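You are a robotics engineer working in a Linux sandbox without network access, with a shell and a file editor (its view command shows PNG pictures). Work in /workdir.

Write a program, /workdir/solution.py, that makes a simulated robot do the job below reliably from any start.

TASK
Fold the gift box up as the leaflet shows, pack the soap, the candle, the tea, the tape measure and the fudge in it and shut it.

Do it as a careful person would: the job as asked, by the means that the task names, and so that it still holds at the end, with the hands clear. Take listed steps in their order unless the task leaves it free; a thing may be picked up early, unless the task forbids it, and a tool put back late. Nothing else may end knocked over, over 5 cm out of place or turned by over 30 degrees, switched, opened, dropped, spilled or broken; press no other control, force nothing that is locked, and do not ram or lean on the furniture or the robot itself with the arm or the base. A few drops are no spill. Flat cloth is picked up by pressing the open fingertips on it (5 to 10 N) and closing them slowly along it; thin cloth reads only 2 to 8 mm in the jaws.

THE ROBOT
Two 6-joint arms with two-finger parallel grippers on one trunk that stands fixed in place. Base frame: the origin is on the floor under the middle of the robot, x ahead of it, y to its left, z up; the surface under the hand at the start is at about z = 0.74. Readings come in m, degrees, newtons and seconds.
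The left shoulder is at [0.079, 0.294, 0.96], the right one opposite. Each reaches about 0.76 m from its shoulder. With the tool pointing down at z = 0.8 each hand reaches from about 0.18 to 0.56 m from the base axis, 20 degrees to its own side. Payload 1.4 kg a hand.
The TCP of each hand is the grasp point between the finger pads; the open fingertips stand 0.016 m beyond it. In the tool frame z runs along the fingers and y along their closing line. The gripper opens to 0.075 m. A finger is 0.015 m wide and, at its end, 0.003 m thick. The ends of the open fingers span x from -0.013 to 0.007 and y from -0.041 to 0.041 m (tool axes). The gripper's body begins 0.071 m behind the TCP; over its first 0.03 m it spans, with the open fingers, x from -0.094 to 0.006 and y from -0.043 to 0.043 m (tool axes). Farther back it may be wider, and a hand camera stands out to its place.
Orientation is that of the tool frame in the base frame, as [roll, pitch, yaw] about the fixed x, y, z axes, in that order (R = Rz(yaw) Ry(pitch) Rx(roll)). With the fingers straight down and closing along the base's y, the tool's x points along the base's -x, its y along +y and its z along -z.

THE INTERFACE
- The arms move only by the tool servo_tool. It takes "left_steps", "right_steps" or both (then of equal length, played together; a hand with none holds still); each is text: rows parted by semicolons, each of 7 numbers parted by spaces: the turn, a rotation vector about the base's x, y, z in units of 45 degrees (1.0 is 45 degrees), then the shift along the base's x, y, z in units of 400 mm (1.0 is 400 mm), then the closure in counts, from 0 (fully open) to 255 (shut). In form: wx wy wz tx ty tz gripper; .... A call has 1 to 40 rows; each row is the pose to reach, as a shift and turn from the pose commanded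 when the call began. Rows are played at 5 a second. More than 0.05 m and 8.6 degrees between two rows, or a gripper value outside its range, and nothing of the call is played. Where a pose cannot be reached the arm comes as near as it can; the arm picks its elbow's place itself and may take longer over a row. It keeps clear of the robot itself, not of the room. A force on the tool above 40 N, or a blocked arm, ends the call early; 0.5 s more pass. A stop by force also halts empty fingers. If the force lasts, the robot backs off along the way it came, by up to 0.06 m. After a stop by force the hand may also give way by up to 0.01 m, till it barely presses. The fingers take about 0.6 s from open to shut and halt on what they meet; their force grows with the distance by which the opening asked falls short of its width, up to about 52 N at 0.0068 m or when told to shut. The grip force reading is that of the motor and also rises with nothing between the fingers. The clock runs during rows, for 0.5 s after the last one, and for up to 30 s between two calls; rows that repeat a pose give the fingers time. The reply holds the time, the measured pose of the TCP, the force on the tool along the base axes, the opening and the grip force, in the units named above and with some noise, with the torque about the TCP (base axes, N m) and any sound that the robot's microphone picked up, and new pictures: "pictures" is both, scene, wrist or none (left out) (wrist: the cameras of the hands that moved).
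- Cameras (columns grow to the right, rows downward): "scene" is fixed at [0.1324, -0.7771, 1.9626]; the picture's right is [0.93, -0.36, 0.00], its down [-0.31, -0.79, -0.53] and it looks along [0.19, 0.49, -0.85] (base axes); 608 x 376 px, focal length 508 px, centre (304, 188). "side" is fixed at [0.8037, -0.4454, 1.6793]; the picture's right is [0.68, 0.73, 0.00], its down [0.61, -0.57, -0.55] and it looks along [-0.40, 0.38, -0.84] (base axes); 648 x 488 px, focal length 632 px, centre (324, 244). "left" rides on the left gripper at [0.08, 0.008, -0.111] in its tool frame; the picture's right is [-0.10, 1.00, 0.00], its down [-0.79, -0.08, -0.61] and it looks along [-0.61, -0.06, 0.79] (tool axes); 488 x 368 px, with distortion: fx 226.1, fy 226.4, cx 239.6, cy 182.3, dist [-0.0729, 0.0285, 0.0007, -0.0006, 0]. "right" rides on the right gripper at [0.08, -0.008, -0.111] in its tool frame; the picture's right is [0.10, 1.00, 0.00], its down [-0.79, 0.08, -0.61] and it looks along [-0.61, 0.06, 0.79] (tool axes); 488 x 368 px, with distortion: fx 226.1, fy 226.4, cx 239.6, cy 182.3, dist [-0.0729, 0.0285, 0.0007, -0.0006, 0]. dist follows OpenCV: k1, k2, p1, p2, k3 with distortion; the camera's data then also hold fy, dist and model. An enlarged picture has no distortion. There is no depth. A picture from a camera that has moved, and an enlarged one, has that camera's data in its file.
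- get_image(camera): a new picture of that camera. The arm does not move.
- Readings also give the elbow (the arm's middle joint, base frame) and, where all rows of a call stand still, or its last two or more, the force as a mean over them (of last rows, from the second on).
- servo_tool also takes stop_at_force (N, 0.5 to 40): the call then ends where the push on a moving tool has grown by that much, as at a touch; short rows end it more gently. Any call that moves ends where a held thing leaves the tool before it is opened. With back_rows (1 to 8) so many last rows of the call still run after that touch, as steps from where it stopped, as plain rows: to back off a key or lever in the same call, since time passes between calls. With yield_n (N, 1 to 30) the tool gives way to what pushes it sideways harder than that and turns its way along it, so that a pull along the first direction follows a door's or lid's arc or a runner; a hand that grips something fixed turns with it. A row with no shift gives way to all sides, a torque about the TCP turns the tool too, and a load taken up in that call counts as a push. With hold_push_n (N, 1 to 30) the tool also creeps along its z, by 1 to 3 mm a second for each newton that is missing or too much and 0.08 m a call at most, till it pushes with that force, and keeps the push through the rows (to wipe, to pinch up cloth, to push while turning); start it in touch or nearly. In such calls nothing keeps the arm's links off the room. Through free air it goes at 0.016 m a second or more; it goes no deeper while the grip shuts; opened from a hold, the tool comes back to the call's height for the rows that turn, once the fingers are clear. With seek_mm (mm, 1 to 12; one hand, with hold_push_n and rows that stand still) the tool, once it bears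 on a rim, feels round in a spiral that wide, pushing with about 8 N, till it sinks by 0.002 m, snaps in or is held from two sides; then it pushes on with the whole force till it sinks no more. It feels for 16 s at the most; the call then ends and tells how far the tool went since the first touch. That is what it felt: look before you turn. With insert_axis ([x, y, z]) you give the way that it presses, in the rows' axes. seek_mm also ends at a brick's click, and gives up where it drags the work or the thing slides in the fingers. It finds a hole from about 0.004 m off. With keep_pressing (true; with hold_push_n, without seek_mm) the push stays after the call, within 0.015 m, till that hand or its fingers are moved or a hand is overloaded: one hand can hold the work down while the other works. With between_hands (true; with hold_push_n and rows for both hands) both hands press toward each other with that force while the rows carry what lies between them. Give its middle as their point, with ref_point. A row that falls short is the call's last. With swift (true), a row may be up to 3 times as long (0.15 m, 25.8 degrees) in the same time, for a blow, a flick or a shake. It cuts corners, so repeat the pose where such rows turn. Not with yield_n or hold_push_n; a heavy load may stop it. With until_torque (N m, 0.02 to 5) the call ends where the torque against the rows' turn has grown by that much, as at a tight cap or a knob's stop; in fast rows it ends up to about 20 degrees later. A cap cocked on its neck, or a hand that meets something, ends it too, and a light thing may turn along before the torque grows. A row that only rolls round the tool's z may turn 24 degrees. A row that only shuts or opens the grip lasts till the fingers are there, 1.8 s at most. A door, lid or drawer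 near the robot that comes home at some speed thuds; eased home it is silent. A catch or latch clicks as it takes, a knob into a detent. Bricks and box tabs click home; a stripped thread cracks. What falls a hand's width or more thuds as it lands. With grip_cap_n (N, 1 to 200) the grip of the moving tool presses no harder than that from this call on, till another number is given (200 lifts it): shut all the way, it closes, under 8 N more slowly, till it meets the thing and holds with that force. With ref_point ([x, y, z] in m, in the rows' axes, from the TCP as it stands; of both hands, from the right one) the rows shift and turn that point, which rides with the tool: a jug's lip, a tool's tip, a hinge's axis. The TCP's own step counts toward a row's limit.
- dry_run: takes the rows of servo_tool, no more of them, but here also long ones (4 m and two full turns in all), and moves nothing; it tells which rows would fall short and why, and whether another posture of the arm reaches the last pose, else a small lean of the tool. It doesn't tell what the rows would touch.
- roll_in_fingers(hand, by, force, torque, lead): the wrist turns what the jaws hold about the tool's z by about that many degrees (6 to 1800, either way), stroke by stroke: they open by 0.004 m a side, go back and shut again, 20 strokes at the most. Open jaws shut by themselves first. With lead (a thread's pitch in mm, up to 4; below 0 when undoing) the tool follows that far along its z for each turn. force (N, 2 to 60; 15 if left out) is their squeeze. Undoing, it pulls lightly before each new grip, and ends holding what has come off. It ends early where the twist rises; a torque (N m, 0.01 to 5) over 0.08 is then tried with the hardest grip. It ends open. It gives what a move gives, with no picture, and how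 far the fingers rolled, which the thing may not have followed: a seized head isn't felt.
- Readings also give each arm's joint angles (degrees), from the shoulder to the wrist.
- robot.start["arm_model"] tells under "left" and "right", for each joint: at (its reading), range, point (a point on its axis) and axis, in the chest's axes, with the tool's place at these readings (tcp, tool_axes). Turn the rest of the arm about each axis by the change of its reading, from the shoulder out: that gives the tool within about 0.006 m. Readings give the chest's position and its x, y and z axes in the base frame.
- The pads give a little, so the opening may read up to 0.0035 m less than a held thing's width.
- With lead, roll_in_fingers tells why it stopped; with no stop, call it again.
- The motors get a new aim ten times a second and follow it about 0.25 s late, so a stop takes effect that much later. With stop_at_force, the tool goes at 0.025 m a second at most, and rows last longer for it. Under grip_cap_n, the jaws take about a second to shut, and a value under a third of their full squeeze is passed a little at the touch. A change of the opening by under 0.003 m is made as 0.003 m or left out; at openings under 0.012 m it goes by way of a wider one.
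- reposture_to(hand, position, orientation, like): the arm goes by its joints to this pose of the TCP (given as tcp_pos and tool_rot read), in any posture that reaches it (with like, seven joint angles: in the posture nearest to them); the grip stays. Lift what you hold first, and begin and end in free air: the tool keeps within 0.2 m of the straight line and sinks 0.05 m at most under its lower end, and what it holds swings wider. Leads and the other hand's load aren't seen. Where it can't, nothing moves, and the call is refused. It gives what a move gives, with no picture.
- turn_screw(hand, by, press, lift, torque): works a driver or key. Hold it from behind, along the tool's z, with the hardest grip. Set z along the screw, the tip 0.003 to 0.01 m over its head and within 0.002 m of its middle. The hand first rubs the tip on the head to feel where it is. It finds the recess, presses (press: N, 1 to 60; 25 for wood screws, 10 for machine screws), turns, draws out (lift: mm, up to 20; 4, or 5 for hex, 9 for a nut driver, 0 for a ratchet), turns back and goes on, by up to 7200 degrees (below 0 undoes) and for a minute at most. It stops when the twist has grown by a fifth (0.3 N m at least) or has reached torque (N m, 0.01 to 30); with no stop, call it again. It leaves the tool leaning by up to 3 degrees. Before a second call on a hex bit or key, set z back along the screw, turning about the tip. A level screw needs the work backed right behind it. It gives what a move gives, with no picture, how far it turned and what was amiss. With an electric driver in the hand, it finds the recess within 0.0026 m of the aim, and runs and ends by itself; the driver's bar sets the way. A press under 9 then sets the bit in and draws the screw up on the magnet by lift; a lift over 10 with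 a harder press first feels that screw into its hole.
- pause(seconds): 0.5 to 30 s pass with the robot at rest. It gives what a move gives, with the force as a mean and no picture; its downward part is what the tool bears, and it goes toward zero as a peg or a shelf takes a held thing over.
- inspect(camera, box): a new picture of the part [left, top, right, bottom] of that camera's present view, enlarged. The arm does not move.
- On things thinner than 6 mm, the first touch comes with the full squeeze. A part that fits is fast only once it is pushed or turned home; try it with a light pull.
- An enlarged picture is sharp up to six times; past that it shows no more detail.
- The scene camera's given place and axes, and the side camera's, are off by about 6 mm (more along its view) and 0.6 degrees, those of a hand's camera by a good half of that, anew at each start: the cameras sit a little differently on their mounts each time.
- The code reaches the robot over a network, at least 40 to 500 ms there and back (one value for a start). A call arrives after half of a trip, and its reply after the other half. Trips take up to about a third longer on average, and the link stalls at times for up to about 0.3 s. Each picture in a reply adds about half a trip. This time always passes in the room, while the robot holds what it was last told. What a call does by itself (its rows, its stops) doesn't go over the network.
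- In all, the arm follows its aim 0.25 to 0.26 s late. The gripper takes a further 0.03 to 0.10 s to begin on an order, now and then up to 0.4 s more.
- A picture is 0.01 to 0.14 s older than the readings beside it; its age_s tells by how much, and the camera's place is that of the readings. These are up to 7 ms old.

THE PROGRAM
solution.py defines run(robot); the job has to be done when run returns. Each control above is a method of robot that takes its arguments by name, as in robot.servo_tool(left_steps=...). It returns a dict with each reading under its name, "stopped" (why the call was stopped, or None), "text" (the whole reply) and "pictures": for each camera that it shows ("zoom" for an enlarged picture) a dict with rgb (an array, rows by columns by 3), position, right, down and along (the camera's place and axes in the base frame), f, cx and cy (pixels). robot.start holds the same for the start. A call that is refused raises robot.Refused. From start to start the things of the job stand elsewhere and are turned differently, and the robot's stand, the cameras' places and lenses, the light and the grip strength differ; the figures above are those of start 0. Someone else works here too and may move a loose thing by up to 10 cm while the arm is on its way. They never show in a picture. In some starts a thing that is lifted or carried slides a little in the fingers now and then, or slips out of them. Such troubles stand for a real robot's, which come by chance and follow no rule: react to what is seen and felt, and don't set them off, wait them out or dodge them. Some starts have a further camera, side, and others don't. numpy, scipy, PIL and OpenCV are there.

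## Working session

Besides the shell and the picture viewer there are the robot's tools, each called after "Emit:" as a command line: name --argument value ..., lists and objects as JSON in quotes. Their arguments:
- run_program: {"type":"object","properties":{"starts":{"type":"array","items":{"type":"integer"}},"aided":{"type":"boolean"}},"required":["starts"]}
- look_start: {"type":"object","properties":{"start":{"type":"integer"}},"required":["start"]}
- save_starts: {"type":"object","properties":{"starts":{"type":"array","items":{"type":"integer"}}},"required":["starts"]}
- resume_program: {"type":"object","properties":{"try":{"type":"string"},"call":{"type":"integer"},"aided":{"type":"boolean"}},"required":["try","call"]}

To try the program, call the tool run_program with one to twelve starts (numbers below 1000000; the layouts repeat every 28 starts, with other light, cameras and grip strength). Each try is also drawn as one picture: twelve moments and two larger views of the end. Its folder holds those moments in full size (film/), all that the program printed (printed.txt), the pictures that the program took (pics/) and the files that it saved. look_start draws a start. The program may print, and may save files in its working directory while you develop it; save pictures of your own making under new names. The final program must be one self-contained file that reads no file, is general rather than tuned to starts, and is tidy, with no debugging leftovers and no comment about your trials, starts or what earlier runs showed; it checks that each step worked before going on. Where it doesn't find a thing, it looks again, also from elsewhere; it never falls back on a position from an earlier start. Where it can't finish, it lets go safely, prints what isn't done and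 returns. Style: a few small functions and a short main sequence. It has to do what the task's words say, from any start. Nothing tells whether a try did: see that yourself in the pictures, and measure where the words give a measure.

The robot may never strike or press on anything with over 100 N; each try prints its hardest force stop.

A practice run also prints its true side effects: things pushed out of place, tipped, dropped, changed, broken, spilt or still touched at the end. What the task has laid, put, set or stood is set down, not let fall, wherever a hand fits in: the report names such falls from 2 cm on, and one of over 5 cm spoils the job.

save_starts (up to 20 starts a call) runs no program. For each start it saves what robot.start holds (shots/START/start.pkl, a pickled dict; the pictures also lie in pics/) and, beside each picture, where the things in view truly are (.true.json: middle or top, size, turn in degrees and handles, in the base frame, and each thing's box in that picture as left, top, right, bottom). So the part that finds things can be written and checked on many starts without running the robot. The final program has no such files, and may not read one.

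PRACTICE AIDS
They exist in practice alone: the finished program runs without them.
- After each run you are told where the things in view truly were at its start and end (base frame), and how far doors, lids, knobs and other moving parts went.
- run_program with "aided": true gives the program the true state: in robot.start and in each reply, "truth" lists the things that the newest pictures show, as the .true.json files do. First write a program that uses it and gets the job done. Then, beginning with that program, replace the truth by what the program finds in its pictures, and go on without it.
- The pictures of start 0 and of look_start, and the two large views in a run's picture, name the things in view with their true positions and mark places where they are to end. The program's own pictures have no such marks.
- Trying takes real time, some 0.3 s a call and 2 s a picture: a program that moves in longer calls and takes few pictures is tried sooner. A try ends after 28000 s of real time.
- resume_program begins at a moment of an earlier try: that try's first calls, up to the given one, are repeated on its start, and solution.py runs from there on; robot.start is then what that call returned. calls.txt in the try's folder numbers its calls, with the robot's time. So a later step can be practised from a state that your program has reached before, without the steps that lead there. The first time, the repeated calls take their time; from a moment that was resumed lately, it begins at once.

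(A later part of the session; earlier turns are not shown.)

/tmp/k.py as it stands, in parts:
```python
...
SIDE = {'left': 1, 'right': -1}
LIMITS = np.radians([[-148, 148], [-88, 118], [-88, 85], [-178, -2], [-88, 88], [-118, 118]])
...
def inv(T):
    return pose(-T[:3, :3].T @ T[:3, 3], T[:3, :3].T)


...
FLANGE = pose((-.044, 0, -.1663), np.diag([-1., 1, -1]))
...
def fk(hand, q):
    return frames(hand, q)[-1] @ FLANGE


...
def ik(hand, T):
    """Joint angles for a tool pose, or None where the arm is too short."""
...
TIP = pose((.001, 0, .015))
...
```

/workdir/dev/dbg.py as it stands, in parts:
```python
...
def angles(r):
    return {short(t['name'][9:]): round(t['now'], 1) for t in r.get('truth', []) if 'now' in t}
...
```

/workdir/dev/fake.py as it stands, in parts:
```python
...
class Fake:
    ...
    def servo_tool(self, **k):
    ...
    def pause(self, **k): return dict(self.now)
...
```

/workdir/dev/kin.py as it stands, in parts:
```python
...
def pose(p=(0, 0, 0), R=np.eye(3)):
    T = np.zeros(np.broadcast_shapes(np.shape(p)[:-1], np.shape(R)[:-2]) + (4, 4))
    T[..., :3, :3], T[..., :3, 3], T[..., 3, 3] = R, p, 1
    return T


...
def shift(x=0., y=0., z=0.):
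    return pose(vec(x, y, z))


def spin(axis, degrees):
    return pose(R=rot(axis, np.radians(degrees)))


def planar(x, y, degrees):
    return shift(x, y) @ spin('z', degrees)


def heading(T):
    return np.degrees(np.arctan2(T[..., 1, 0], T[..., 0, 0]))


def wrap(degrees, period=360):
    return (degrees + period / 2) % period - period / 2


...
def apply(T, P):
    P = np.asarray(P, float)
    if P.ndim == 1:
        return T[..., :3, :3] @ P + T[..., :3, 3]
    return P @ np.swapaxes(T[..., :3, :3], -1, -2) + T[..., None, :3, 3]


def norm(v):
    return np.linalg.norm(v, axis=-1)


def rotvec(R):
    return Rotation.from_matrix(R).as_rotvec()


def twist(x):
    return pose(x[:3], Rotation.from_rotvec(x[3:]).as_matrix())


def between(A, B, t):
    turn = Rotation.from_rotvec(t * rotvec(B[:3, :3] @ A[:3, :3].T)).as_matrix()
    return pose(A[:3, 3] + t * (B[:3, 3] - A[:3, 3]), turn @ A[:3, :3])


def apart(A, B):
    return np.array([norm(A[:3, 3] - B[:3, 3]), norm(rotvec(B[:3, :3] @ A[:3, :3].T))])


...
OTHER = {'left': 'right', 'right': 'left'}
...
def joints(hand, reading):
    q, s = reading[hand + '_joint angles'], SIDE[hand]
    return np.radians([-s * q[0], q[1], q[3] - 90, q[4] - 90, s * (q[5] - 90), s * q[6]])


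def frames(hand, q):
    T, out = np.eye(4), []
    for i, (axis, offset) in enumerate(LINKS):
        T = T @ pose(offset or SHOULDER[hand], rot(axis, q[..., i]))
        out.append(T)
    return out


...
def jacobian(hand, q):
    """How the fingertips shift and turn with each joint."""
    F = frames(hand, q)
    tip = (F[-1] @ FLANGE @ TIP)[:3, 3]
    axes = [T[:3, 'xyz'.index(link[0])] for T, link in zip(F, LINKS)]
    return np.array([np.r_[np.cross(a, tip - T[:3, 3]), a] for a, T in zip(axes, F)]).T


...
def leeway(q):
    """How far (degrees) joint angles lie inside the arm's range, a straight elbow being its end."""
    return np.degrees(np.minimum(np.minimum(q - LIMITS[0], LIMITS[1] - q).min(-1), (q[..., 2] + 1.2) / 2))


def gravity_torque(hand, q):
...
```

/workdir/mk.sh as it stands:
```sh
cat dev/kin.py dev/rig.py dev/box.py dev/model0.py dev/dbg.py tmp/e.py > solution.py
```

View /workdir/tmp/a.png

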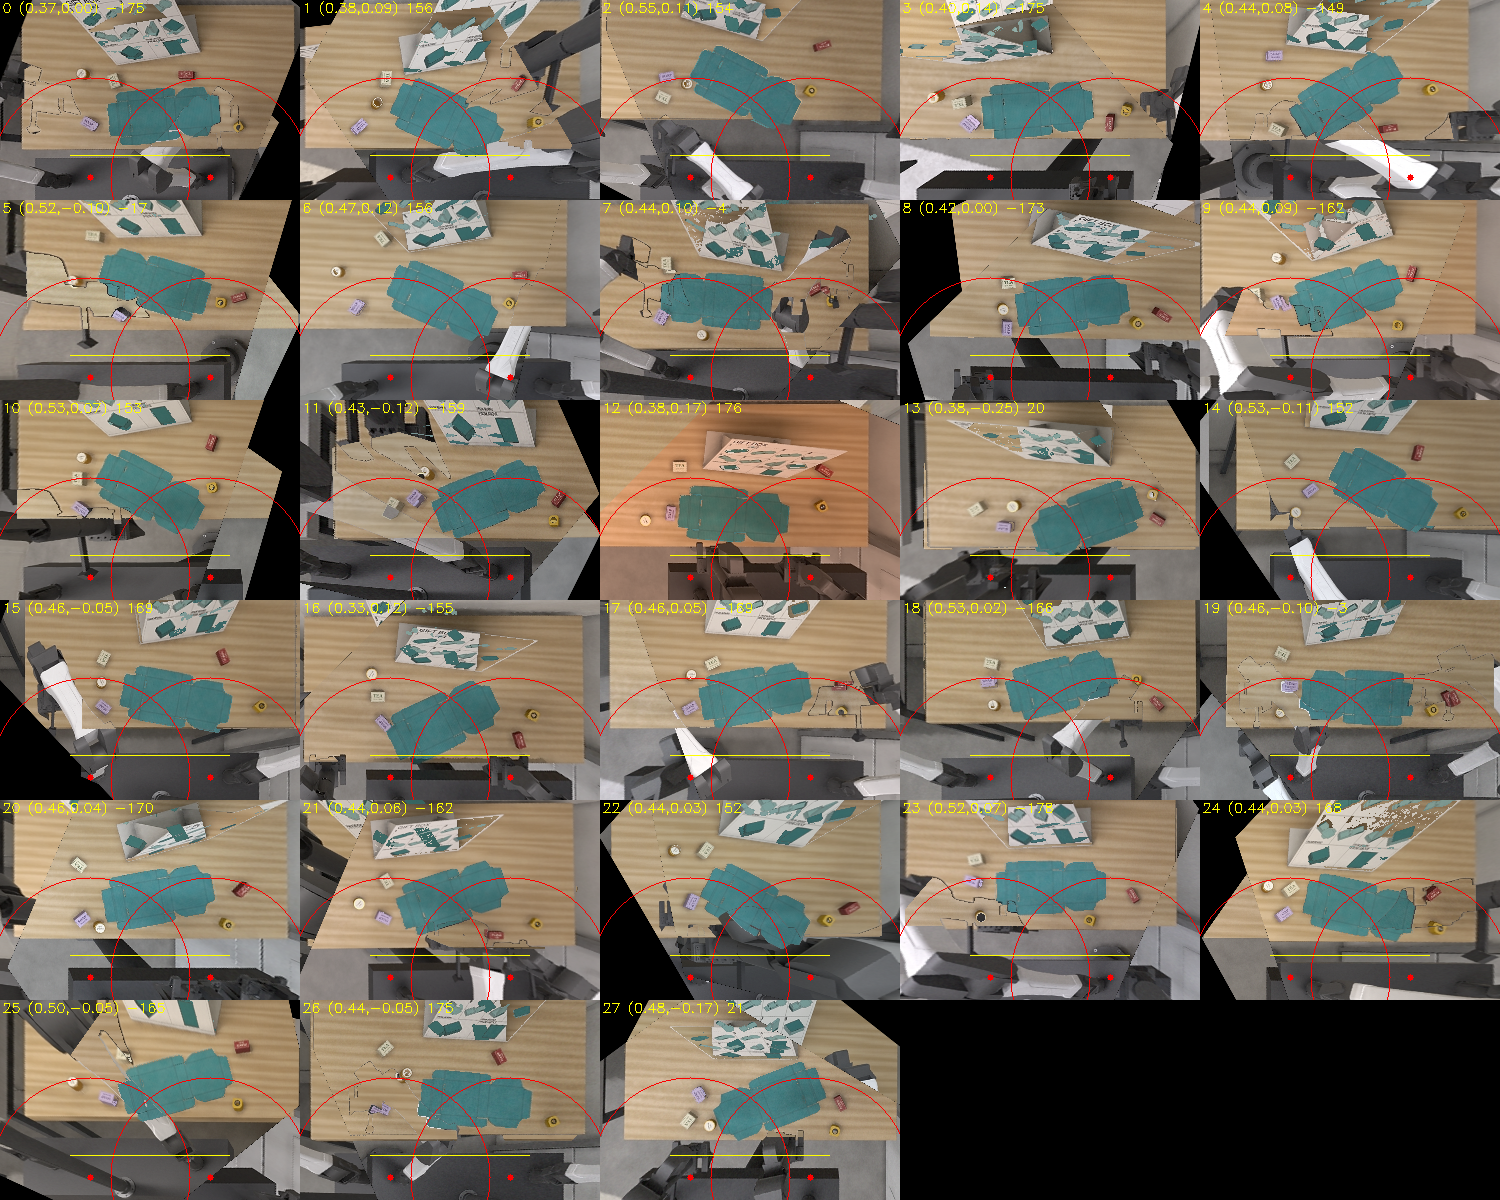

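```bash
cd /workdir; cat > dev/rig.py <<'EOF'


# ---------------------------------------------------------------- moving the soft arms

STIFFNESS = np.array([80., 80, 80, 10, 10, 10])
PLAY = np.radians([.15, .06, 0, .05, .11, .15])
SAG = np.radians([0, .06, .05, .7, 1., 0])
DROOP = np.radians([0, .1, .25, 0, 0, 0])
FREE = np.zeros(6)


class Trouble(Exception):
    """A step did not go as it should."""


def wrench(T, *forces):
    """Forces, as pairs of point and force, summed up about the fingertips."""
    return sum(np.r_[f, np.cross(p - T[:3, 3], f)] for p, f in forces)


class Arm:
    """One arm. Poses are those of the fingertips, in a frame whose z = 0 is the table top."""

    def __init__(self, hand, reading):
        self.hand, self.width = hand, .075
        self.stand, self.offset = shift(z=-.74), np.zeros(6)
        self.q = joints(hand, reading)
        self.restart()

    def restart(self):
        self.aim, self.lead, self.push, self.sent = self.q.copy(), FREE, FREE, fk(self.hand, self.q)
        self.goal = self.tip()

    def place(self, q):
        return self.stand @ fk(self.hand, q + self.offset) @ TIP

    def solve(self, T):
        return ik(self.hand, inv(self.stand) @ T @ inv(TIP)) - self.offset

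    def bent(self):
        return self.q - PLAY * np.sign(self.lead) + SAG * gravity_torque(self.hand, self.q)

    def tip(self):
        return self.place(self.bent())

    def command(self, T, push):
        """The pose to ask for, so that the joints, which trail and give, get to T and push so hard there."""
        q = self.solve(T)
        weight = gravity_torque(self.hand, q)
        q = q - SAG * weight
        moves = abs(q - self.aim) > .001
        friction = np.radians([.33, .15 + .13 * abs(weight[1]), .95, 1., .95, 1.05])
        self.lead = np.where(moves, np.sign(q - self.aim) * friction, self.lead)
        self.aim, self.goal, self.push = np.where(moves, q, self.aim), T, push
        give = push @ jacobian(self.hand, self.aim) / STIFFNESS
        return fk(self.hand, np.clip(self.aim + self.lead + PLAY * np.sign(self.lead) - DROOP + give, *LIMITS))


class Rig:
    def __init__(self, robot):
        self.robot, self.now = robot, robot.start
        self.arms = {hand: Arm(hand, self.now) for hand in SIDE}

    def take(self, reading):
        self.now = reading
        for hand, arm in self.arms.items():
            arm.q = joints(hand, reading)

    def wait(self, seconds):
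        self.take(self.robot.pause(seconds=seconds))

    def opening(self, hand):
        return self.now[hand + '_grip_width']

    def force(self, hand):
        return np.array(self.now[hand + '_wrist_force'])

    def play(self, hand, path, **options):
        """One row for each (pose, opening, push) of the path; rows that are too long are split."""
        arm, rows = self.arms[hand], []
        for T, width, push in path:
            last, asked = rows[-1][0] if rows else arm.sent, arm.command(T, push)
            n = 1 + int((apart(last, asked) / (.048, .145)).max())
            rows += [(between(last, asked, (k + 1) / n), width) for k in range(n)]
        for k in range(0, len(rows), 40):
            self.send(arm, rows[k:k + 40], options if k + 40 >= len(rows) else {})

    def send(self, arm, rows, options):
        text = '; '.join(' '.join('%.5f' % v for v in np.r_[rotvec(T[:3, :3] @ arm.sent[:3, :3].T) / (np.pi / 4), (T - arm.sent)[:3, 3] / .4])
                         + ' %d' % round(255 * (1 - width / .075)) for T, width in rows)
        self.take(self.robot.servo_tool(**{arm.hand + '_steps': text}, **options))
        short = re.search(r'as far as the arm can: row (\d+)', self.now['text'])
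        arm.sent, arm.width = rows[int(short[1]) - 1 if short else -1]
        if 'now the measured one' in self.now['text']:
            arm.restart()
        if self.now['stopped'] or short and int(short[1]) < len(rows):
            raise Trouble(self.now['stopped'] or 'a move fell short')

    def line(self, hand, *stops, step=.03, width=None, push=FREE, hold=0):
        """The path that leads straight from one pose to the next."""
        arm, path = self.arms[hand], []
        for A, B in zip((arm.goal,) + stops, stops):
            n = 1 + int((apart(A, B) / (step, min(.12, step * 12))).max())
            path += [(between(A, B, (k + 1) / n), arm.width if width is None else width, push) for k in range(n)]
        return path + path[-1:] * hold

    def move(self, hand, *stops, **how):
        self.play(hand, self.line(hand, *stops, **how))

    def press(self, hand, push, rows=4):
        """Build up or let off a push, without leading the fingertips anywhere."""
        arm = self.arms[hand]
        self.play(hand, [(arm.goal, arm.width, p) for p in np.linspace(arm.push, push, rows + 1)[1:]])

    def grip(self, hand, width, rows=3, **options):
        arm = self.arms[hand]
        self.play(hand, [(arm.goal, width, arm.push)] * rows, **options)
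EOF
cat > dev/box.py <<'EOF'


# ---------------------------------------------------------------- the box


def mirrored(points):
    return [(-x, y) for x, y in points[::-1]]


def both(*points):
    return list(points) + mirrored(points)


# The flat blank in mm, x to the box's right and y toward the lid: parent, hinge, outward heading, outline.
PANELS = {
    'base': (None, (0, 0), 90, both((86.5, -91.7), (86.5, 91.6))),
    'FW': ('base', (0, -91.7), -90, both((88, -140.5), (88, -91.7))),
    'WT': ('FW', (0, -140.5), -90, both((85, -147.4), (87, -140.5))),
    'IW': ('WT', (0, -147.4), -90, both((32, -196), (33, -199), (64, -199), (65, -196), (81, -196), (84.5, -147.4))),
    'BW': ('base', (0, 91.6), 90, both((88, 91.6), (88, 140.7))),
    'LID': ('BW', (0, 140.7), 90, both((82, 140.7), (82, 313.6))),
    'LF': ('LID', (0, 313.6), 90, both((78, 313.6), (66, 354))),
    'RS': ('base', (86.5, 0), 0, [(86.5, -90), (135.6, -90), (135.6, 90), (86.5, 90)]),
    'RFE': ('RS', (112, -88), -90, [(90, -150), (124, -150), (134, -130), (134, -88), (90, -88)]),
    'RBE': ('RS', (112, 88), 90, [(90, 88), (134, 88), (134, 125), (124, 146), (90, 146)]),
    'RLW': ('LID', (82, 242), 0, [(82, 147), (96, 152), (110, 168), (122, 192), (122, 292), (82, 308)]),
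}
PANELS.update({'L' + name[1:]: (parent.replace('RS', 'LS'), (-x, y), 180 - way, mirrored(shape))
               for name, (parent, (x, y), way, shape) in PANELS.items() if name[0] == 'R'})
CARD = .003
HINGES = {name: planar(x / 1000, y / 1000, way - 90) @ shift(z=CARD / 2) for name, (_, (x, y), way, _) in PANELS.items()}
SHAPES = {name: apply(inv(HINGES[name]), vec(*np.transpose(p[3]) / 1000, CARD / 2)) for name, p in PANELS.items()}
WIDTH = dict({name: shape[:, 1].max() for name, shape in SHAPES.items()}, IW=.0486)
BALANCE = (0, .062, 0)
CREASE = .29


def folded(angles):
    """Each panel's frame in the box's: on its crease, x along that, y out along the panel, z to its inside."""
    out = {'base': HINGES['base']}
    for name, (parent, *_) in list(PANELS.items())[1:]:
        out[name] = out[parent] @ inv(HINGES[parent]) @ HINGES[name] @ spin('x', angles[name])
    return out


def rim(angles, step=.02, without=()):
    """Points along the edges of all panels."""
    return np.vstack([apply(T, np.linspace(a, b, 1 + int(norm(b - a) / step), endpoint=False))
                      for name, T in folded(angles).items() if name not in without
                      for a, b in zip(SHAPES[name], np.roll(SHAPES[name], -1, 0))])
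EOF
cat > dev/plan.py <<'EOF'


# ---------------------------------------------------------------- what is in the way

BOARD = np.array([[-.2, -.42, .08], [.17, .42, .16]])
SAFE = .085
TUCKED = np.radians([0, 0, 5, -35, 0, 0])


def hand_blocks(width):
    """The hand behind its fingertips, as blocks in their frame."""
    half = width / 2
    return np.array([[(-.055, -half - .02, -.086), (.006, half + .02, -.06)],
                     [(-.095, -max(.043, half + .03), -.116), (.006, max(.043, half + .03), -.086)],
                     [(-.076, -.031, -.215), (-.014, .031, -.116)],
                     [(.06, -.024, -.155), (.108, .024, -.115)]])


def hand_points(width):
    return np.array([corner for block in hand_blocks(width) for corner in itertools.product(*block.T)])


def outside(P, block):
    return norm(np.maximum(np.maximum(block[0] - P, P - block[1]), 0))


def arm_points(arm, q, width):
    """Balls that stand for the hand and the arm up to its elbow: centres and radii."""
    F = [arm.stand @ T for T in frames(arm.hand, q + arm.offset)]
    hand = apply(F[5] @ FLANGE @ TIP, np.vstack([hand_points(width), [(0, width / 2, -.01), (0, -width / 2, -.01)]]))
    links = [apply(F[4], [(0, 0, 0), (.05, 0, 0), (0, 0, .074)]), apply(F[2], [(.18, 0, .06), (.1, 0, .06), (0, 0, 0)])]
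    return np.concatenate([hand] + links, -2), np.r_[np.zeros(hand.shape[-2]), .04, .038, .05, .045, .045, .05]


def off_leaflet(job, P):
    u, v, z = np.moveaxis(apply(inv(job.leaflet), P), -1, 0)
    return np.maximum(abs(u) - job.leaflet_half, .3 * z - v)


def off_things(job, P):
    """How far points lie from the things on the table, where they are low enough to meet them."""
    gap = np.ones(P.shape[:-1])
    for name, T in job.things.items():
        gap = np.minimum(gap, norm(P[..., :2] - T[:2, 3]) - THINGS[name].radius)
    return np.where(P[..., 2] < .035, gap, 1)


def room(job, hand, q, width):
    """How far the arm keeps from the robot's board and the leaflet; below 0 too where it meets the table or a thing."""
    P, r = arm_points(job.arms[hand], q, width)
    gap = (np.minimum(outside(P, BOARD), off_leaflet(job, P) - .015) - r).min(-1)
    return np.where((P[..., 2] - r).min(-1) < .002, -1, gap)


def between_arms(job, q):
    (A, ra), (B, rb) = (arm_points(job.arms[hand], q[hand], job.arms[hand].width) for hand in SIDE)
    return (norm(A[..., :, None, :] - B[..., None, :, :]) - ra[:, None] - rb).min((-1, -2))


def ease(job, hand, T, width=.03):
    """How freely the arm takes these poses: the degrees left to its joints, or 2 mm of room for each."""
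    q = job.arms[hand].solve(T)
    score = leeway(q)
    able = score > 0
    score[able] = np.minimum(score[able], room(job, hand, q[able], width) / .002 + 4)
    return score


def clear_of_box(T, width, points):
    P = apply(inv(T), points)
    return min(outside(P, block).min() for block in hand_blocks(width))


def travel(job, hand, T, width=None, height=SAFE):
    """Go by the joints to a pose in free air, high over the table on the way and tucked in if need be."""
    arm = job.arms[hand]
    start, end = arm.solve(arm.goal), arm.solve(T)
    width = arm.width if width is None else width
    routes = []
    for via in ([], [np.r_[(start[0] + end[0]) / 2, TUCKED[1:]]], [np.r_[start[0], TUCKED[1:]], np.r_[end[0], TUCKED[1:]]]):
        stops = [start] + via + [end]
        Q = np.vstack([start] + [np.linspace(a, b, 2 + int(abs(b - a).max() / .1))[1:] for a, b in zip(stops, stops[1:])])
        for _ in range(12):
            P, r = arm_points(arm, Q, .075)
            Q[(P[..., 2] - r).min(-1) < height, 1] -= .025
        other = job.arms[OTHER[hand]]
        gap = np.minimum(room(job, hand, Q, .075), between_arms(job, {hand: Q, other.hand: other.q}) - .02)
        routes.append((min(gap.min(), gap[0], gap[-1], .03) - min(gap[0], gap[-1], .03) - .002 * len(via), Q))
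    Q = max(routes, key=lambda route: route[0])[1]
    job.play(hand, [(P, width, FREE) for P in arm.place(Q)] + [(T, width, FREE)])


def rest(job, hand):
    arm = job.arms[hand]
    T = arm.place(np.r_[SIDE[hand] * np.radians(60), TUCKED[1:]])
    if apart(T, arm.goal)[0] > .01:
        travel(job, hand, T)


def upright(hand, p, yaw=None, lean=0., most=35):
    """Fingers down on points p, leaning back toward the shoulder as far as the reach asks for."""
    d = p[..., :2] - SHOULDER[hand][:2]
    way = np.degrees(np.arctan2(d[..., 1], d[..., 0]))
    lean = np.clip((norm(d) - .43 + .5 * p[..., 2]) * 250, lean, most)
    return pose(p) @ spin('z', way) @ spin('y', -lean) @ spin('z', 0 if yaw is None else yaw - way) @ DOWN


# ---------------------------------------------------------------- where to have the box for a step


class Way:
    """One way to do a step: a hand, its key poses for any box poses, and the box's points that need the table under them."""

    def __init__(self, hand, poses, width=.03, cost=0., rests=(BALANCE,), **how):
        self.hand, self.width, self.cost, self.rests = hand, width, cost, rests
        self.poses = poses if callable(poses) else lambda B: B[..., None, :, :] @ poses
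        self.__dict__.update(how)

    def score(self, job, B):
        score = np.full(len(B), -99.)
        able = apply(B, self.rests)[..., 0].min(-1) > job.edge + .025
        for T in np.moveaxis(self.poses(B), 1, 0):
            score[able] = np.minimum(np.where(score[able] > -99, score[able], 20), ease(job, self.hand, T[able], self.width))
            able &= score > 0
        return np.where(able, score - self.cost, -99)


def best(job, ways):
    scores = [way.score(job, job.box[None])[0] for way in ways]
    return ways[np.argmax(scores)], max(scores)


def on_the_way(A, B, n=8):
    """Box poses from A to each of B, turning about the box's balance point."""
    t = np.linspace(0, 1, n + 1)
    a, b = apply(A, BALANCE), apply(B, BALANCE)[..., None, :]
    p = a + t[:, None] * (b - a)
    return planar(p[..., 0], p[..., 1], heading(A) + t * wrap(heading(B) - heading(A))[..., None]) @ shift(y=-BALANCE[1])


def lies_well(job, B):
    P = apply(B, rim(job.angles, .06))
    return ((apply(B, BALANCE)[..., 0] > job.edge + .045) & (off_leaflet(job, P).min(-1) > .03)
            & (P[..., 0].min(-1) > .08) & (abs(P[..., 1]).max(-1) < job.half_table))


def find_spot(job, steps):
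    """The box pose near the present one that suits all these steps best, and how well."""
    x, y, turn = np.meshgrid(job.edge + np.arange(.05, .33, .02), np.arange(-.3, .31, .025), job.square + np.arange(-80, 81, 10))
    B = planar(x.ravel(), y.ravel(), turn.ravel()) @ shift(y=-BALANCE[1])
    B = B[lies_well(job, B)]
    score = np.full(len(B), 14.)
    for ways in steps:
        score = np.minimum(score, np.max([way.score(job, B) for way in ways], 0))
        B, score = B[score > 0], score[score > 0]
        if not len(B):
            return job.box, -99
    far = norm(apply(B, BALANCE) - apply(job.box, BALANCE)) + abs(wrap(heading(B) - heading(job.box))) * .003
    k = np.argmax(score - 20 * far - 50 * ~lies_well(job, on_the_way(job.box, B)[:, 3:]).all(-1))
    return B[k], score[k]
EOF
cat > dev/fold.py <<'EOF'


# ---------------------------------------------------------------- holding a panel by its faces


def grasp(job, name, way, angles={}, depth=.02, aside=0.):
    """The fingertips' pose in the box's frame for a hold on a panel, with the creases at these angles."""
    out = folded({**job.angles, **angles})[name] @ shift(way.along, WIDTH[name] - depth, aside)
    return out @ spin('x', 90) @ spin('z', 90 - 90 * way.flip) @ spin('y', -way.slant)


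def reach_under(job, name, way, depth):
    """With the jaws open by 3 cm, the lower fingertip skims the table so far under the edge of a low panel."""
    T = grasp(job, name, way, {name: LOW})
    hinge = folded({**job.angles, name: 0})[name]
    p = apply(hinge, (way.along, WIDTH[name] - depth - .015 * np.sin(np.radians(LOW)), .0025 + .015 * np.cos(np.radians(LOW))))
    return pose(p, T[:3, :3])


LOW = 32
OVER = 155


def tilt(job, name):
    y, z = (np.array([0, 0, 1.]) @ folded(job.angles)[name][:3, :3])[1:]
    return np.degrees(np.arctan2(y, z))


def approach(job, name, way):
    """The poses by which the open jaws get round a panel, in the box's frame."""
    if tilt(job, name) < LOW:
        before = reach_under(job, name, way, -.018)
        return [shift(z=.04) @ before, before, reach_under(job, name, way, .014)]
    return [grasp(job, name, way) @ shift(z=-back) for back in (.055, .03, 0)]


def holds(job, name, turns, slants=(0, 15, 30)):
    """The ways to take a panel and lead it through these sets of angles."""
    ways = []
    span = {'RS': .06, 'LS': .06}.get(name, .03)
    for along, flip, slant in itertools.product(np.arange(-span, span + .001, .03), (1, -1), slants):
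        how = Way(None, None, along=along, flip=flip, slant=slant)
        keys = [grasp(job, name, how, angles) for angles in turns]
        gap = min(clear_of_box(T, .01, rim({**job.angles, **angles}, without=[name])) for T, angles in zip(keys, turns))
        keys = np.array(approach(job, name, how)[:2] + keys)
        if gap > 0:
            cost = abs(along) * 30 + max(0, .012 - gap) * 400
            ways += [Way(hand, keys, cost=cost, along=along, flip=flip, slant=slant) for hand in SIDE]
    return ways


def take_hold(job, name, way):
    hand, B = way.hand, job.box
    above, before, around = (B @ T for T in approach(job, name, way))
    rest(job, OTHER[hand])
    travel(job, hand, above, .03)
    job.move(hand, before, step=.012, hold=1)
    job.move(hand, around, step=.007)
    if tilt(job, name) < LOW:
        job.angles[name] = LOW
        held = B @ grasp(job, name, way)
        job.play(hand, [(between(around, held, t), .03 * (1 - t), FREE) for t in (.25, .5, .75, 1, 1, 1)])
    else:
        job.grip(hand, 0, 4)
    note(job, 'hold ' + name)
    if not .0008 < job.opening(hand) < .0135:
        raise Trouble('the jaws did not get the ' + name)


def let_go(job, hand):
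    T = job.arms[hand].goal
    job.play(hand, [(T, .028, FREE)] * 2 + job.line(hand, T @ shift(z=-.05), step=.015, width=.028))


def swing(job, name, way, crease, to):
    """Turn a held panel about a crease; the table takes the turn's reaction."""
    path = []
    sense = np.sign(to - job.angles[crease])
    for angle in np.linspace(job.angles[crease], to, 2 + int(abs(to - job.angles[crease]) / 5))[1:]:
        T, H = job.box @ grasp(job, name, way, {crease: angle}), job.box @ folded(job.angles)[crease]
        path.append((T, 0, wrench(T, (H[:3, 3], np.array([0, 0, -1.5]))) + np.r_[0, 0, 0, H[:3, 0]] * CREASE * (sense > 0)))
    job.play(way.hand, path)
    job.angles[crease] = to


def overbend(job, name, way, crease, to):
    """Card springs back by two fifths, so bend it that much farther and give it time to set."""
    take_hold(job, name, way)
    swing(job, name, way, crease, to)
    job.wait(8)
    note(job, 'over ' + crease)
    swing(job, name, way, crease, .6 * to)
    let_go(job, way.hand)
    look_at_box(job, way.hand)


# ---------------------------------------------------------------- getting a flat panel off the table

INSIDE = .012
LIFT = 42


def pinch(job, name, way, angle, gap=0.):
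    """One fingertip stands inside the crease and the other pad bears on the panel's edge: the pose and both points."""
    H = folded({**job.angles, name: 0})[name] @ shift(way.along)
    inner = np.array([0, -INSIDE * max(.2, 1 - angle / 30), CARD / 2])
    outer = apply(spin('x', angle), (0, WIDTH[name] + gap, -CARD / 2))
    slope = np.degrees(np.arctan2(*(outer - inner)[:0:-1]))
    T = H @ pose((inner + outer) / 2) @ spin('x', 180 + slope) @ spin('z', 90 - 90 * way.flip) @ spin('y', -way.slant)
    return T, apply(H, inner), apply(H, outer)


def pinches(job, name):
    ways = []
    span = {'RS': .06, 'LS': .06, 'IW': 0}.get(name, .03)
    for along, flip, slant in itertools.product(np.arange(-span, span + .001, .03), (1, -1), (0, 10)):
        how = Way(None, None, along=along, flip=flip, slant=slant)
        (flat, inner, outer), up = pinch(job, name, how, 0, .008), pinch(job, name, how, LIFT)[0]
        keys = np.array([flat, up, shift(z=.05) @ flat, up @ shift(z=-.04)])
        if min(clear_of_box(T, .07, rim(job.angles)) for T in keys) > .005:
            cost = 3 + abs(along) * 30 + slant * .2
            ways += [Way(hand, keys, .07, cost, (inner, outer), along=along, flip=flip, slant=slant) for hand in SIDE]
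    return ways


def pinch_up(job, name, way, down=21.):
    """Pinch a flat panel up by its edge, so that a gap stays under it."""
    hand, B = way.hand, job.box

    def at(angle, gap=0.):
        T, inner, outer = pinch(job, name, way, angle, gap)
        H = B @ folded({**job.angles, name: angle})[name]
        lift = H[:3, 2] * CREASE / WIDTH[name] * min(1, angle / 12) if angle else np.array([0, 0, -1.5])
        return B @ T, wrench(B @ T, (apply(B, inner), np.array([0, 0, -down])), (apply(B, outer), lift))

    T, push = at(0, .008)
    rest(job, OTHER[hand])
    travel(job, hand, shift(z=.05) @ T, WIDTH[name] + INSIDE + .007)
    job.move(hand, shift(z=.009) @ T, step=.015)
    job.move(hand, T, step=.003, hold=1)
    job.press(hand, push)
    note(job, 'pressed')
    job.play(hand, [(between(T, at(0)[0], t), 0, push) for t in (.3, .6, 1, 1, 1, 1)], grip_cap_n=20)
    note(job, 'pinched')
    job.play(hand, [(T, 0, push) for T, push in map(at, np.arange(2, LIFT + 1, 2))])
    note(job, 'lifted')
    if job.opening(hand) > .03:
        job.wait(3)
    job.press(hand, job.arms[hand].push * .1, 3)
    T, width = job.arms[hand].goal, WIDTH[name] + .015
    job.play(hand, [(T, width, FREE)] + job.line(hand, T @ shift(z=-.04), step=.012, width=width), grip_cap_n=200)
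    job.angles[name] = 16
    look_at_box(job, hand)


# ---------------------------------------------------------------- sliding the box about

HANDLES = ('RS', 'LS', 'LF', 'RLW', 'LLW', 'IW')


def handles(job, names):
    return [(name, way) for name in names
            for way in holds(job, name, [{name: max(job.angles[name], LOW)}], (0, 15, 30) if job.angles[name] < 60 else (-15, 0, 20, 40))]


def slide_box(job, spot):
    """Take the box by a raised panel and slide it toward the spot, as far as one hold goes."""
    path = on_the_way(job.box, spot, 10)
    raised = [name for name in HANDLES if job.angles[name] > 9]
    if not raised:
        return raise_handle(job)
    found = []
    for name, way in handles(job, raised):
        keys = way.poses(np.eye(4))
        start = ease(job, way.hand, job.box @ keys).min()
        along = np.minimum.accumulate(ease(job, way.hand, path[:, None] @ np.array([keys[-1], keys[-1] @ shift(z=-.05)])).min(-1))
        n = (along > 3).sum() * (start > 3)
        found.append((n + .05 * (min(start, along[n - 1], 15) - way.cost + 3 * (job.angles[name] > 60)), n, name, way))
    _, n, name, way = max(found, key=lambda f: f[0])
    if n < 2:
        raise Trouble('no hold to slide the box by')
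    angle = job.angles[name]
    take_hold(job, name, way)
    job.move(way.hand, *(path[1:n] @ grasp(job, name, way)), step=.015, hold=1)
    job.box, job.angles[name] = path[n - 1], angle
    let_go(job, way.hand)
    look_at_box(job, way.hand)


def raise_handle(job):
    found = []
    for name in HANDLES:
        way, score = best(job, pinches(job, name))
        found.append((min(score, best(job, [way for _, way in handles(job, [name])])[1]), name, way))
    score, name, way = max(found, key=lambda f: f[0])
    if score < 0:
        raise Trouble('no panel of the blank is in reach')
    pinch_up(job, name, way)


def arrange(job, steps, later=()):
    """Have the box where these steps can be done, if possible the later ones too, and return the way for each."""
    spot = None
    for _ in range(7):
        ways, scores = zip(*(best(job, ways) for ways in steps()))
        if min(scores) > (5 if spot is None else 2):
            return ways
        if spot is None:
            spot, score = find_spot(job, steps() + list(later))
            if score < 7:
                spot, score = find_spot(job, steps())
            note(job, 'spot %s %.0f score %.1f (here %.1f)' % (spot[:2, 3].round(3), heading(spot), score, min(scores)))
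            if score < min(scores) + 2 and min(scores) > 0:
                return ways
            if score < 0:
                break
        slide_box(job, spot)
    raise Trouble('found no place for the box that suits the next step')


def fold_steps(job, name):
    turns = [{name: angle} for angle in (OVER, max(job.angles[name], LOW), 65, 93, 125)]
    return [holds(job, name, turns)] + [pinches(job, name)] * int(job.angles[name] < 9)


def fold_up(job, name, then=None):
    for _ in range(6):
        if job.angles[name] > 84:
            return
        ways = arrange(job, lambda: fold_steps(job, name), fold_steps(job, then) if then else ())
        if len(ways) > 1:
            pinch_up(job, name, ways[1])
        else:
            overbend(job, name, ways[0], name, OVER)
    raise Trouble('the %s does not stay up' % name)
EOF
```

```text
(no output)
```

```bash
cd /workdir; cat > dev/tray.py <<'EOF'


# ---------------------------------------------------------------- ears and front wall: one hand works, one holds the box down


def down(force):
    return np.array([0, 0, -force, 0, 0, 0.])


def pins(hand, places):
    def way(x, y):
        poses = lambda B: upright(hand, apply(B, [(x, y, CARD), (x, y, .07)]), heading(B)[..., None] * 0 + 0 if False else None, 4, 14)
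        return Way(hand, poses, .06, abs(x) * 40, [(x, y, 0)])
    return [way(x, y) for x, y in places]


def pin(job, ways, work, poses, force):
    """Hold the box down with open fingertips, as far from the working hand as need be."""
    q = job.arms[work].solve(poses)

    def worth(way):
        T = way.poses(job.box)[0]
        gap = between_arms(job, {work: q, way.hand: job.arms[way.hand].solve(T)}).min()
        return min(way.score(job, job.box[None])[0], 12) - 400 * max(0, .05 - gap) - 30 * norm(T[:2, 3] - poses[0, :2, 3]), gap
    way = max(ways, key=worth)
    T, above = way.poses(job.box)
    note(job, 'pin at %s: %s' % (way.rests, np.round(worth(way), 3)))
    travel(job, way.hand, above, .06)
    job.move(way.hand, shift(z=.01) @ T, step=.02)
    job.move(way.hand, T, step=.004)
    job.press(way.hand, down(force))


def unpin(job, hand):
    job.press(hand, FREE, 3)
    job.move(hand, shift(z=.065) @ job.arms[hand].goal, step=.02)


FINGER = np.array([(x, y * side, -back) for back, xs, y in ((0, (-.0055, .006), .0025), (.022, (-.0245, .006), .0062)) for x in xs for side in (1, -1)])


def ear_push(job, name, hand, turn, B, angles):
    """Poses in which the shut fingertips touch an ear's outside at these angles, and the ear's frames."""
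    E = B[..., None, :, :] @ np.array([folded({**job.angles, name: angle})[name] for angle in angles])
    p = apply(E, (0, .042, -CARD / 2))
    p[..., 2] = .027
    T = upright(hand, p, heading(B)[..., None] + turn)
    T[..., :3, 3] -= E[..., :3, 2] * (FINGER @ np.swapaxes(T[..., :3, :3], -1, -2) @ E[..., :3, 2:3]).max(-2)
    return T, E


def ear_steps(job, name):
    hand = job.front if name[1] == 'F' else OTHER[job.front]
    start = job.angles[name] - 22

    def way(turn):
        def poses(B):
            T = ear_push(job, name, hand, turn, B, (start, 45, 100, 160))[0]
            return np.concatenate([shift(z=.045) @ T[..., :1, :, :], T], -3)
        return Way(hand, poses, 0, turn=turn)
    places = itertools.product((-.03, 0, .03), (.06, .116, .17, .21) if name[1] == 'F' else (-.06, -.116, -.17))
    return [[way(turn) for turn in (-135, -90, -45, 45, 90, 135)], pins(OTHER[hand], places)]


def fold_ear(job, name, then):
    for _ in range(3):
        if job.angles[name] > 86:
            return
        way = arrange(job, lambda: ear_steps(job, name), then)[0]
        hand, arm = way.hand, job.arms[way.hand]
        angles = np.r_[job.angles[name] - 22, np.arange(job.angles[name] - 12, 155, 6), 160]
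        T, E = ear_push(job, name, hand, way.turn, job.box, angles)
        if not job.arms[OTHER[hand]].push.any():
            rest(job, hand)
            pin(job, ear_steps(job, name)[1], hand, T, 20)
        travel(job, hand, shift(z=.045) @ T[0], 0)
        job.move(hand, T[0], step=.015)
        job.play(hand, [(P, 0, np.r_[2 * n * (angle > job.angles[name]), 0, 0, 0]) for P, n, angle in zip(T, E[:, :3, 2], angles)])
        job.wait(7)
        note(job, 'over ' + name)
        back = T[angles > 78][::-2]
        job.move(hand, *back, shift(z=.045) @ back[-1], step=.02)
        job.angles[name] = 94
        look_at_box(job, hand)
    raise Trouble('the ear %s does not stay in' % name)


def fold_ears(job):
    for first, second in (('RFE', 'LFE'), ('RBE', 'LBE')):
        fold_ear(job, first, ear_steps(job, second))
        fold_ear(job, second, ())
        for hand, arm in job.arms.items():
            if arm.push.any():
                unpin(job, hand)
EOF
cat > dev/things.py <<'EOF'


# ---------------------------------------------------------------- the things to pack


class Thing:
    def __init__(self, length, width):
        self.length, self.width, self.radius = length, width, np.hypot(length, width) / 2


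THINGS = {'soap': Thing(.07, .045), 'tea': Thing(.066, .048), 'candle': Thing(.054, .054), 'tape measure': Thing(.05, .048), 'fudge': Thing(.072, .036)}
EOF
cat > dev/job.py <<'EOF'


class Job(Rig):
    """The robot, and what it knows of the table and all that is on it."""

    def __init__(self, robot):
        super().__init__(robot)
        self.angles = dict.fromkeys(PANELS, 0.)
        self.things = {}
EOF
cat > dev/dbg.py <<'EOF'


import pickle, base64, time
np.set_printoptions(precision=4, suppress=True, linewidth=170)
_LOG = open('out.txt', 'w')
_N = [0]
def log(*a):
    print(*a, file=_LOG, flush=True)
def box_pose(truth):
    b = [t for t in truth if t['name'] == 'gift box']
    return planar(*b[0]['centre'][:2], b[0]['yaw']) if b else None
def short(n):
    return ''.join(w[0] for w in n.split()).upper() if n not in ('lid',) else 'LID'
def true_angles(r):
    return {short(t['name'][9:]): round(t['now'], 1) for t in r.get('truth', []) if 'now' in t}
def cal8(g):
    x = np.array([0.01322, 0.00102, -0.00486, 0.0014, -0.02191, 0.00088, -0.01167, 0.00363, 0.00643, 0.0281, 0.00969, -0.00982, -0.00143, -0.00138, -0.01006, -0.0001, 0.00406, 0.00419, -0.01617, 0.00846, 0.00167, 0.05641, 0.02362, 0.02681, -0.0016, -0.00121, 0.00245, -0.00284, 0.00526, 0.0042])
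    for h, k in (('left', 6), ('right', 18)):
        a = g.arms[h]
        a.stand = pose((0, 0, .22)) @ twist(x[:6]) @ pose((0, 0, -.96)); a.offset = x[k:k + 6]; a.goal = a.tip()
I_ = lambda v: ','.join('%.0f' % x for x in v)
def note(g, tag=''):
    B = g.box; t = box_pose(g.now.get('truth', []))
    b = '' if t is None else 'box ' + I_(np.r_[(inv(B) @ t)[:2, 3] * 1000, heading(inv(B) @ t)])
    log('[%d %.0fs]' % (_N[0], g.now['time_s']), tag, ' '.join('%s=%.0f' % kv for kv in sorted(true_angles(g.now).items()) if abs(kv[1]) > 1), '|', b,
        *['| %s %s d %s F %s w %.1f f %.0f' % (h[0], I_((inv(B) @ a.tip())[:3, 3] * 1000), I_(B[:3, :3].T @ (a.tip() - a.goal)[:3, 3] * 1000), I_(B[:3, :3].T @ g.now[h + '_wrist_force']),
          g.now[h + '_grip_width'] * 1000, g.now[h + '_grasp_force']) for h, a in g.arms.items() if a.goal[2, 3] < .11])
_SH = []
def closeup(g, h, w=60, c=(240, 160)):
    z = g.robot.inspect(camera=h, box=[c[0] - w, c[1] - w * 3 // 4, c[0] + w, c[1] + w * 3 // 4])
    add_shot(z['pictures']['zoom']['rgb'][::-1, ::-1])
def fixed_view(g, cam='side', at=(0, 0, .02), w=70):
    p = g.robot.start['pictures'].get(cam) or g.robot.get_image(camera=cam)['pictures'][cam]
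    X = np.array([p['right'], p['down'], p['along']]) @ (apply(g.box, at) + (0, 0, .74) - p['position'])
    c = (p['cx'] + p['f'] * X[0] / X[2], p['cy'] + p['f'] * X[1] / X[2])
    z = g.robot.inspect(camera=cam, box=[int(v) for v in (c[0] - w, c[1] - w * 3 // 4, c[0] + w, c[1] + w * 3 // 4)])
    add_shot(z['pictures']['zoom']['rgb']); return z
def add_shot(im, n=4):
    im = cv2.resize(np.ascontiguousarray(im), (400, 300), interpolation=cv2.INTER_AREA)
    im = (255 * (im / 255.) ** .7).astype(np.uint8).copy()
    cv2.putText(im, str(len(_SH)), (4, 16), 0, .6, (255, 255, 0), 2)
    _SH.append(im); S = _SH + [0 * im] * (-len(_SH) % n)
    cv2.imwrite('sheet.png', np.vstack([np.hstack(S[i:i + n]) for i in range(0, len(S), n)])[..., ::-1])
class Counted:
    def __init__(self, robot):
        self.robot, self.start, self.Refused = robot, robot.start, robot.Refused
    def __getattr__(self, name):
        def call(**k):
            _N[0] += 1
            r = getattr(self.robot, name)(**k)
            for l in r.get('text', '').split('\n'):
                if not l.startswith(('time_s', 'left_', 'right_', 'chest', 'left joints', 'right joints', 'truth', 'stops so far')) and l.strip() and name in ('servo_tool', 'pause'): log('  NOTE', _N[0], l[:200])
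            return r
        return call
def checkpoint(g, name):
    d = {k: v for k, v in g.__dict__.items() if k not in ('robot', 'now', 'arms', 'pics')}
    pickle.dump((_N[0], d, {h: a.__dict__ for h, a in g.arms.items()}), open('cp_%s.pkl' % name, 'wb'))
    log('CHECKPOINT', name, _N[0])
def restore(g, blob):
    _N[0], d, arms = pickle.loads(base64.b64decode(blob))
    g.__dict__.update(d)
    for h, a in arms.items(): g.arms[h].__dict__.update(a)
def stages(robot, steps):
    r = Counted(robot)
    if RESUME and 'left_joint angles' not in r.start: r.start = r.pause(seconds=.5); extra = 1
    else: extra = 0
    g = Job(r)
    if RESUME:
        restore(g, RESUME[1]); _N[0] += extra; steps = steps[[n for n, _ in steps].index(RESUME[0]) + 1:]
    try:
        for name, step in steps:
            step(g); checkpoint(g, name)
    except Trouble as e:
        log('TROUBLE', e); note(g)
EOF
cat > dev/aid.py <<'EOF'


def use_truth(job, r):
    B = box_pose(r.get('truth', []))
    if B is not None: job.box = B
    job.angles.update(true_angles(r))
    for t in r.get('truth', []):
        if t['name'] in THINGS: job.things[t['name']] = planar(*t['centre'][:2], t['yaw'])
def look_at_box(job, hand):
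    r = job.robot.servo_tool(**{hand + '_steps': '0 0 0 0 0 0 %d' % round(255 * (1 - job.arms[hand].width / .075))}, pictures='both')
    job.take(r); note(job, 'look'); use_truth(job, r)
def aided_start(job):
    cal8(job); use_truth(job, job.robot.start)
    job.edge, job.half_table, job.leaflet, job.leaflet_half = .255, .6, planar(.68, -.12, -95), .22
    job.square = 180 if abs(heading(job.box)) > 90 else 0
    job.front = 'left' if job.square else 'right'
EOF
cat > mk.py <<'EOF'
import sys, glob, base64, pickle
parts = open('/workdir/parts.txt').read().split()
src = ''.join(open('/workdir/' + p).read() for p in parts)
res = None
if len(sys.argv) > 2:
    f = glob.glob('/workdir/runs/%s*/cp_%s.pkl' % (sys.argv[1], sys.argv[2]))[0]
    b = open(f, 'rb').read(); res = (sys.argv[2], base64.b64encode(b).decode())
    print('resume', f.split('/')[3], 'call', pickle.loads(b)[0])
open('/workdir/solution.py', 'w').write(src + '\nRESUME = %r\n' % (res,))
EOF
echo dev/kin.py dev/rig.py dev/box.py dev/things.py dev/plan.py dev/fold.py dev/tray.py dev/job.py dev/dbg.py dev/aid.py tmp/e.py > parts.txt; rm mk.sh
python3 - <<'EOF'
s=open('/workdir/dev/tray.py').read()
s=s.replace("heading(B)[..., None] * 0 + 0 if False else None, 4, 14)","None, 4, 14)")
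open('/workdir/dev/tray.py','w').write(s)
EOF
cat > tmp/e.py <<'EOF'
def run(robot):
    stages(robot, [('start', aided_start), ('RS', lambda j: fold_up(j, 'RS', 'LS')), ('LS', lambda j: fold_up(j, 'LS')), ('ears', fold_ears)])
EOF
cat > dev/fake.py <<'EOF'
"""Kinematic stand-in for dry checks: python3 dev/fake.py START"""
import sys, pickle, json, glob, os, runpy, numpy as np
sys.path.insert(0, '/workdir/dev')
from kin import *
class Fake:
    class Refused(Exception): pass
    def __init__(self, n):
        self.start = pickle.load(open('/workdir/shots/%d/start.pkl' % n, 'rb'))
        tr = {t['name']: t for f in glob.glob('/workdir/shots/%d/pics/*.true.json' % n) for t in json.load(open(f))['things']}
        self.now = dict(self.start); self.start['truth'] = list(tr.values())
        self.T = {h: fk(h, joints(h, self.start)) for h in SIDE}; self.calls = 0
    def servo_tool(self, **k):
        self.calls += 1
        r = dict(self.now, stopped=None, text='')
        for h in SIDE:
            if h + '_steps' in k:
                rows = np.array([x.split() for x in k[h + '_steps'].split(';')], float)
                for x in rows:
                    T = pose(self.T[h][:3, 3] + .4 * x[3:6], Rotation.from_rotvec(x[:3] * np.pi / 4).as_matrix() @ self.T[h][:3, :3])
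                    if leeway(ik(h, T)) < .01: print('call', self.calls, h, 'leeway', round(leeway(ik(h, T)), 1), T[:3, 3].round(3), np.degrees(ik(h, T)).round())
                self.T[h] = T; q = np.degrees(ik(h, T)); s = SIDE[h]
                r[h + '_joint angles'] = [-s * q[0], q[1], 0, q[2] + 90, q[3] + 90, s * q[4] + 90, s * q[5]]
                r[h + '_grip_width'] = max(.003, .075 * (1 - rows[-1, 6] / 255)); r['time_s'] += .2 * len(rows) + .8
        self.now = r
        return r
    def inspect(self, **k): return {'pictures': {'zoom': self.start['pictures']['left']}}
    def get_image(self, camera): return {'pictures': {camera: self.start['pictures'][camera]}}
    def pause(self, seconds): self.now['time_s'] += seconds; return dict(self.now)
if __name__ == '__main__':
    os.makedirs('/tmp/fk', exist_ok=True); os.chdir('/tmp/fk')
    f = Fake(int(sys.argv[1]))
    runpy.run_path('/workdir/solution.py')['run'](f)
    print('ok', f.calls)
EOF
python3 mk.py; time python3 dev/fake.py 8; cut -c1-170 /tmp/fk/out.txt
```

```text
CHECKPOINT start 0
[0 0s] spot [ 0.439 -0.119] 120 score 10.2 (here -99.0)  | box 0,0,-0
[5 11s] pressed  |  | r 34,334,-61 d 34,2,-62 F 0,1,-1 w 59.4 f 0
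[6 13s] pinched  |  | r 19,328,-42 d 19,0,-43 F 0,1,-1 w 3.0 f 0
[7 18s] lifted  |  | r 15,289,-41 d 15,-39,-56 F 0,1,-1 w 3.0 f 0
[10 22s] look  |  | r -7,298,60 d -7,-6,13 F 0,1,-1 w 55.3 f 0
[14 32s] hold LF  |  | r -26,324,1 d 4,-7,-11 F 0,1,-1 w 3.0 f 0
[17 41s] look  |  | r -21,380,38 d -4,8,0 F -0,1,-1 w 27.9 f 0
[21 49s] hold LF  |  | r -26,326,12 d 4,-5,-1 F -0,1,-1 w 3.0 f 0
[24 54s] look  |  | r -34,381,39 d -4,8,-0 F -1,1,-1 w 27.9 f 0
[28 65s] pressed  |  | r 118,39,-66 d 9,39,-68 F -1,1,-1 w 68.2 f 0
[29 67s] pinched  |  | r 109,38,-67 d 4,38,-68 F -1,1,-1 w 3.0 f 0
[30 72s] lifted  |  | r 69,16,-45 d -35,16,-63 F -1,1,-1 w 3.0 f 0
[33 76s] look  |  | r 73,-6,64 d -7,-6,14 F -1,1,-1 w 64.1 f 0
[33 76s] spot [ 0.439 -0.119] 120 score 10.2 (here 3.4)  |  | r 73,-6,64 d -7,-6,14 F -1,1,-1 w 64.1 f 0
[38 92s] hold RS  |  | l 108,-31,11 d -3,-1,-6 F -1,0,-0 w 3.0 f 0
[41 98s] look  |  | l 158,-27,47 d 4,3,3 F -1,0,-0 w 27.9 f 0
[46 115s] hold RS  |  | r 112,-64,26 d 1,-4,9 F -1,1,-1 w 3.0 f 0
[48 129s] over RS  |  | r 59,-59,7 d -1,1,-7 F -1,1,-1 w 3.0 f 0
[51 136s] look  |  | r 81,-30,79 d -2,5,5 F -1,1,-1 w 27.9 f 0
CHECKPOINT RS 51Traceback (most recent call last):
  File "/workdir/dev/fake.py", line 32, in <module>
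    runpy.run_path('/workdir/solution.py')['run'](f)
    ~~~~~~~~~~~~~~~~~~~~~~~~~~~~~~~~~~~~~~~~~~~~~^^^
  File "/workdir/solution.py", line 915, in run
    stages(robot, [('start', aided_start), ('RS', lambda j: fold_up(j, 'RS', 'LS')), ('LS', lambda j: fold_up(j, 'LS')), ('ears', fold_ears)])
    ~~~~~~^^^^^^^^^^^^^^^^^^^^^^^^^^^^^^^^^^^^^^^^^^^^^^^^^^^^^^^^^^^^^^^^^^^^^^^^^^^^^^^^^^^^^^^^^^^^^^^^^^^^^^^^^^^^^^^^^^^^^^^^^^^^^^^^^^^^
  File "/workdir/solution.py", line 895, in stages
    step(g); checkpoint(g, name)
    ~~~~^^^
  File "/workdir/solution.py", line 915, in <lambda>
    stages(robot, [('start', aided_start), ('RS', lambda j: fold_up(j, 'RS', 'LS')), ('LS', lambda j: fold_up(j, 'LS')), ('ears', fold_ears)])
                                                                                                      ~~~~~~~^^^^^^^^^
  File "/workdir/solution.py", line 715, in fold_up
    ways = arrange(job, lambda: fold_steps(job, name), fold_steps(job, then) if then else ())
  File "/workdir/solution.py", line 690, in arrange
    ways, scores = zip(*(best(job, ways) for ways in steps()))
                   ~~~^^^^^^^^^^^^^^^^^^^^^^^^^^^^^^^^^^^^^^^^
  File "/workdir/solution.py", line 690, in <genexpr>
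    ways, scores = zip(*(best(job, ways) for ways in steps()))
                         ~~~~^^^^^^^^^^^
  File "/workdir/solution.py", line 455, in best
    return ways[np.argmax(scores)], max(scores)
                ~~~~~~~~~^^^^^^^^
    return _wrapfunc(a, 'argmax', axis=axis, out=out, **kwds)
    return _wrapit(obj, method, *args, **kwds)
    result = getattr(arr, method)(*args, **kwds)
ValueError: attempt to get argmax of an empty sequence

real	0m9.929s
user	0m9.674s
sys	0m0.268s
```

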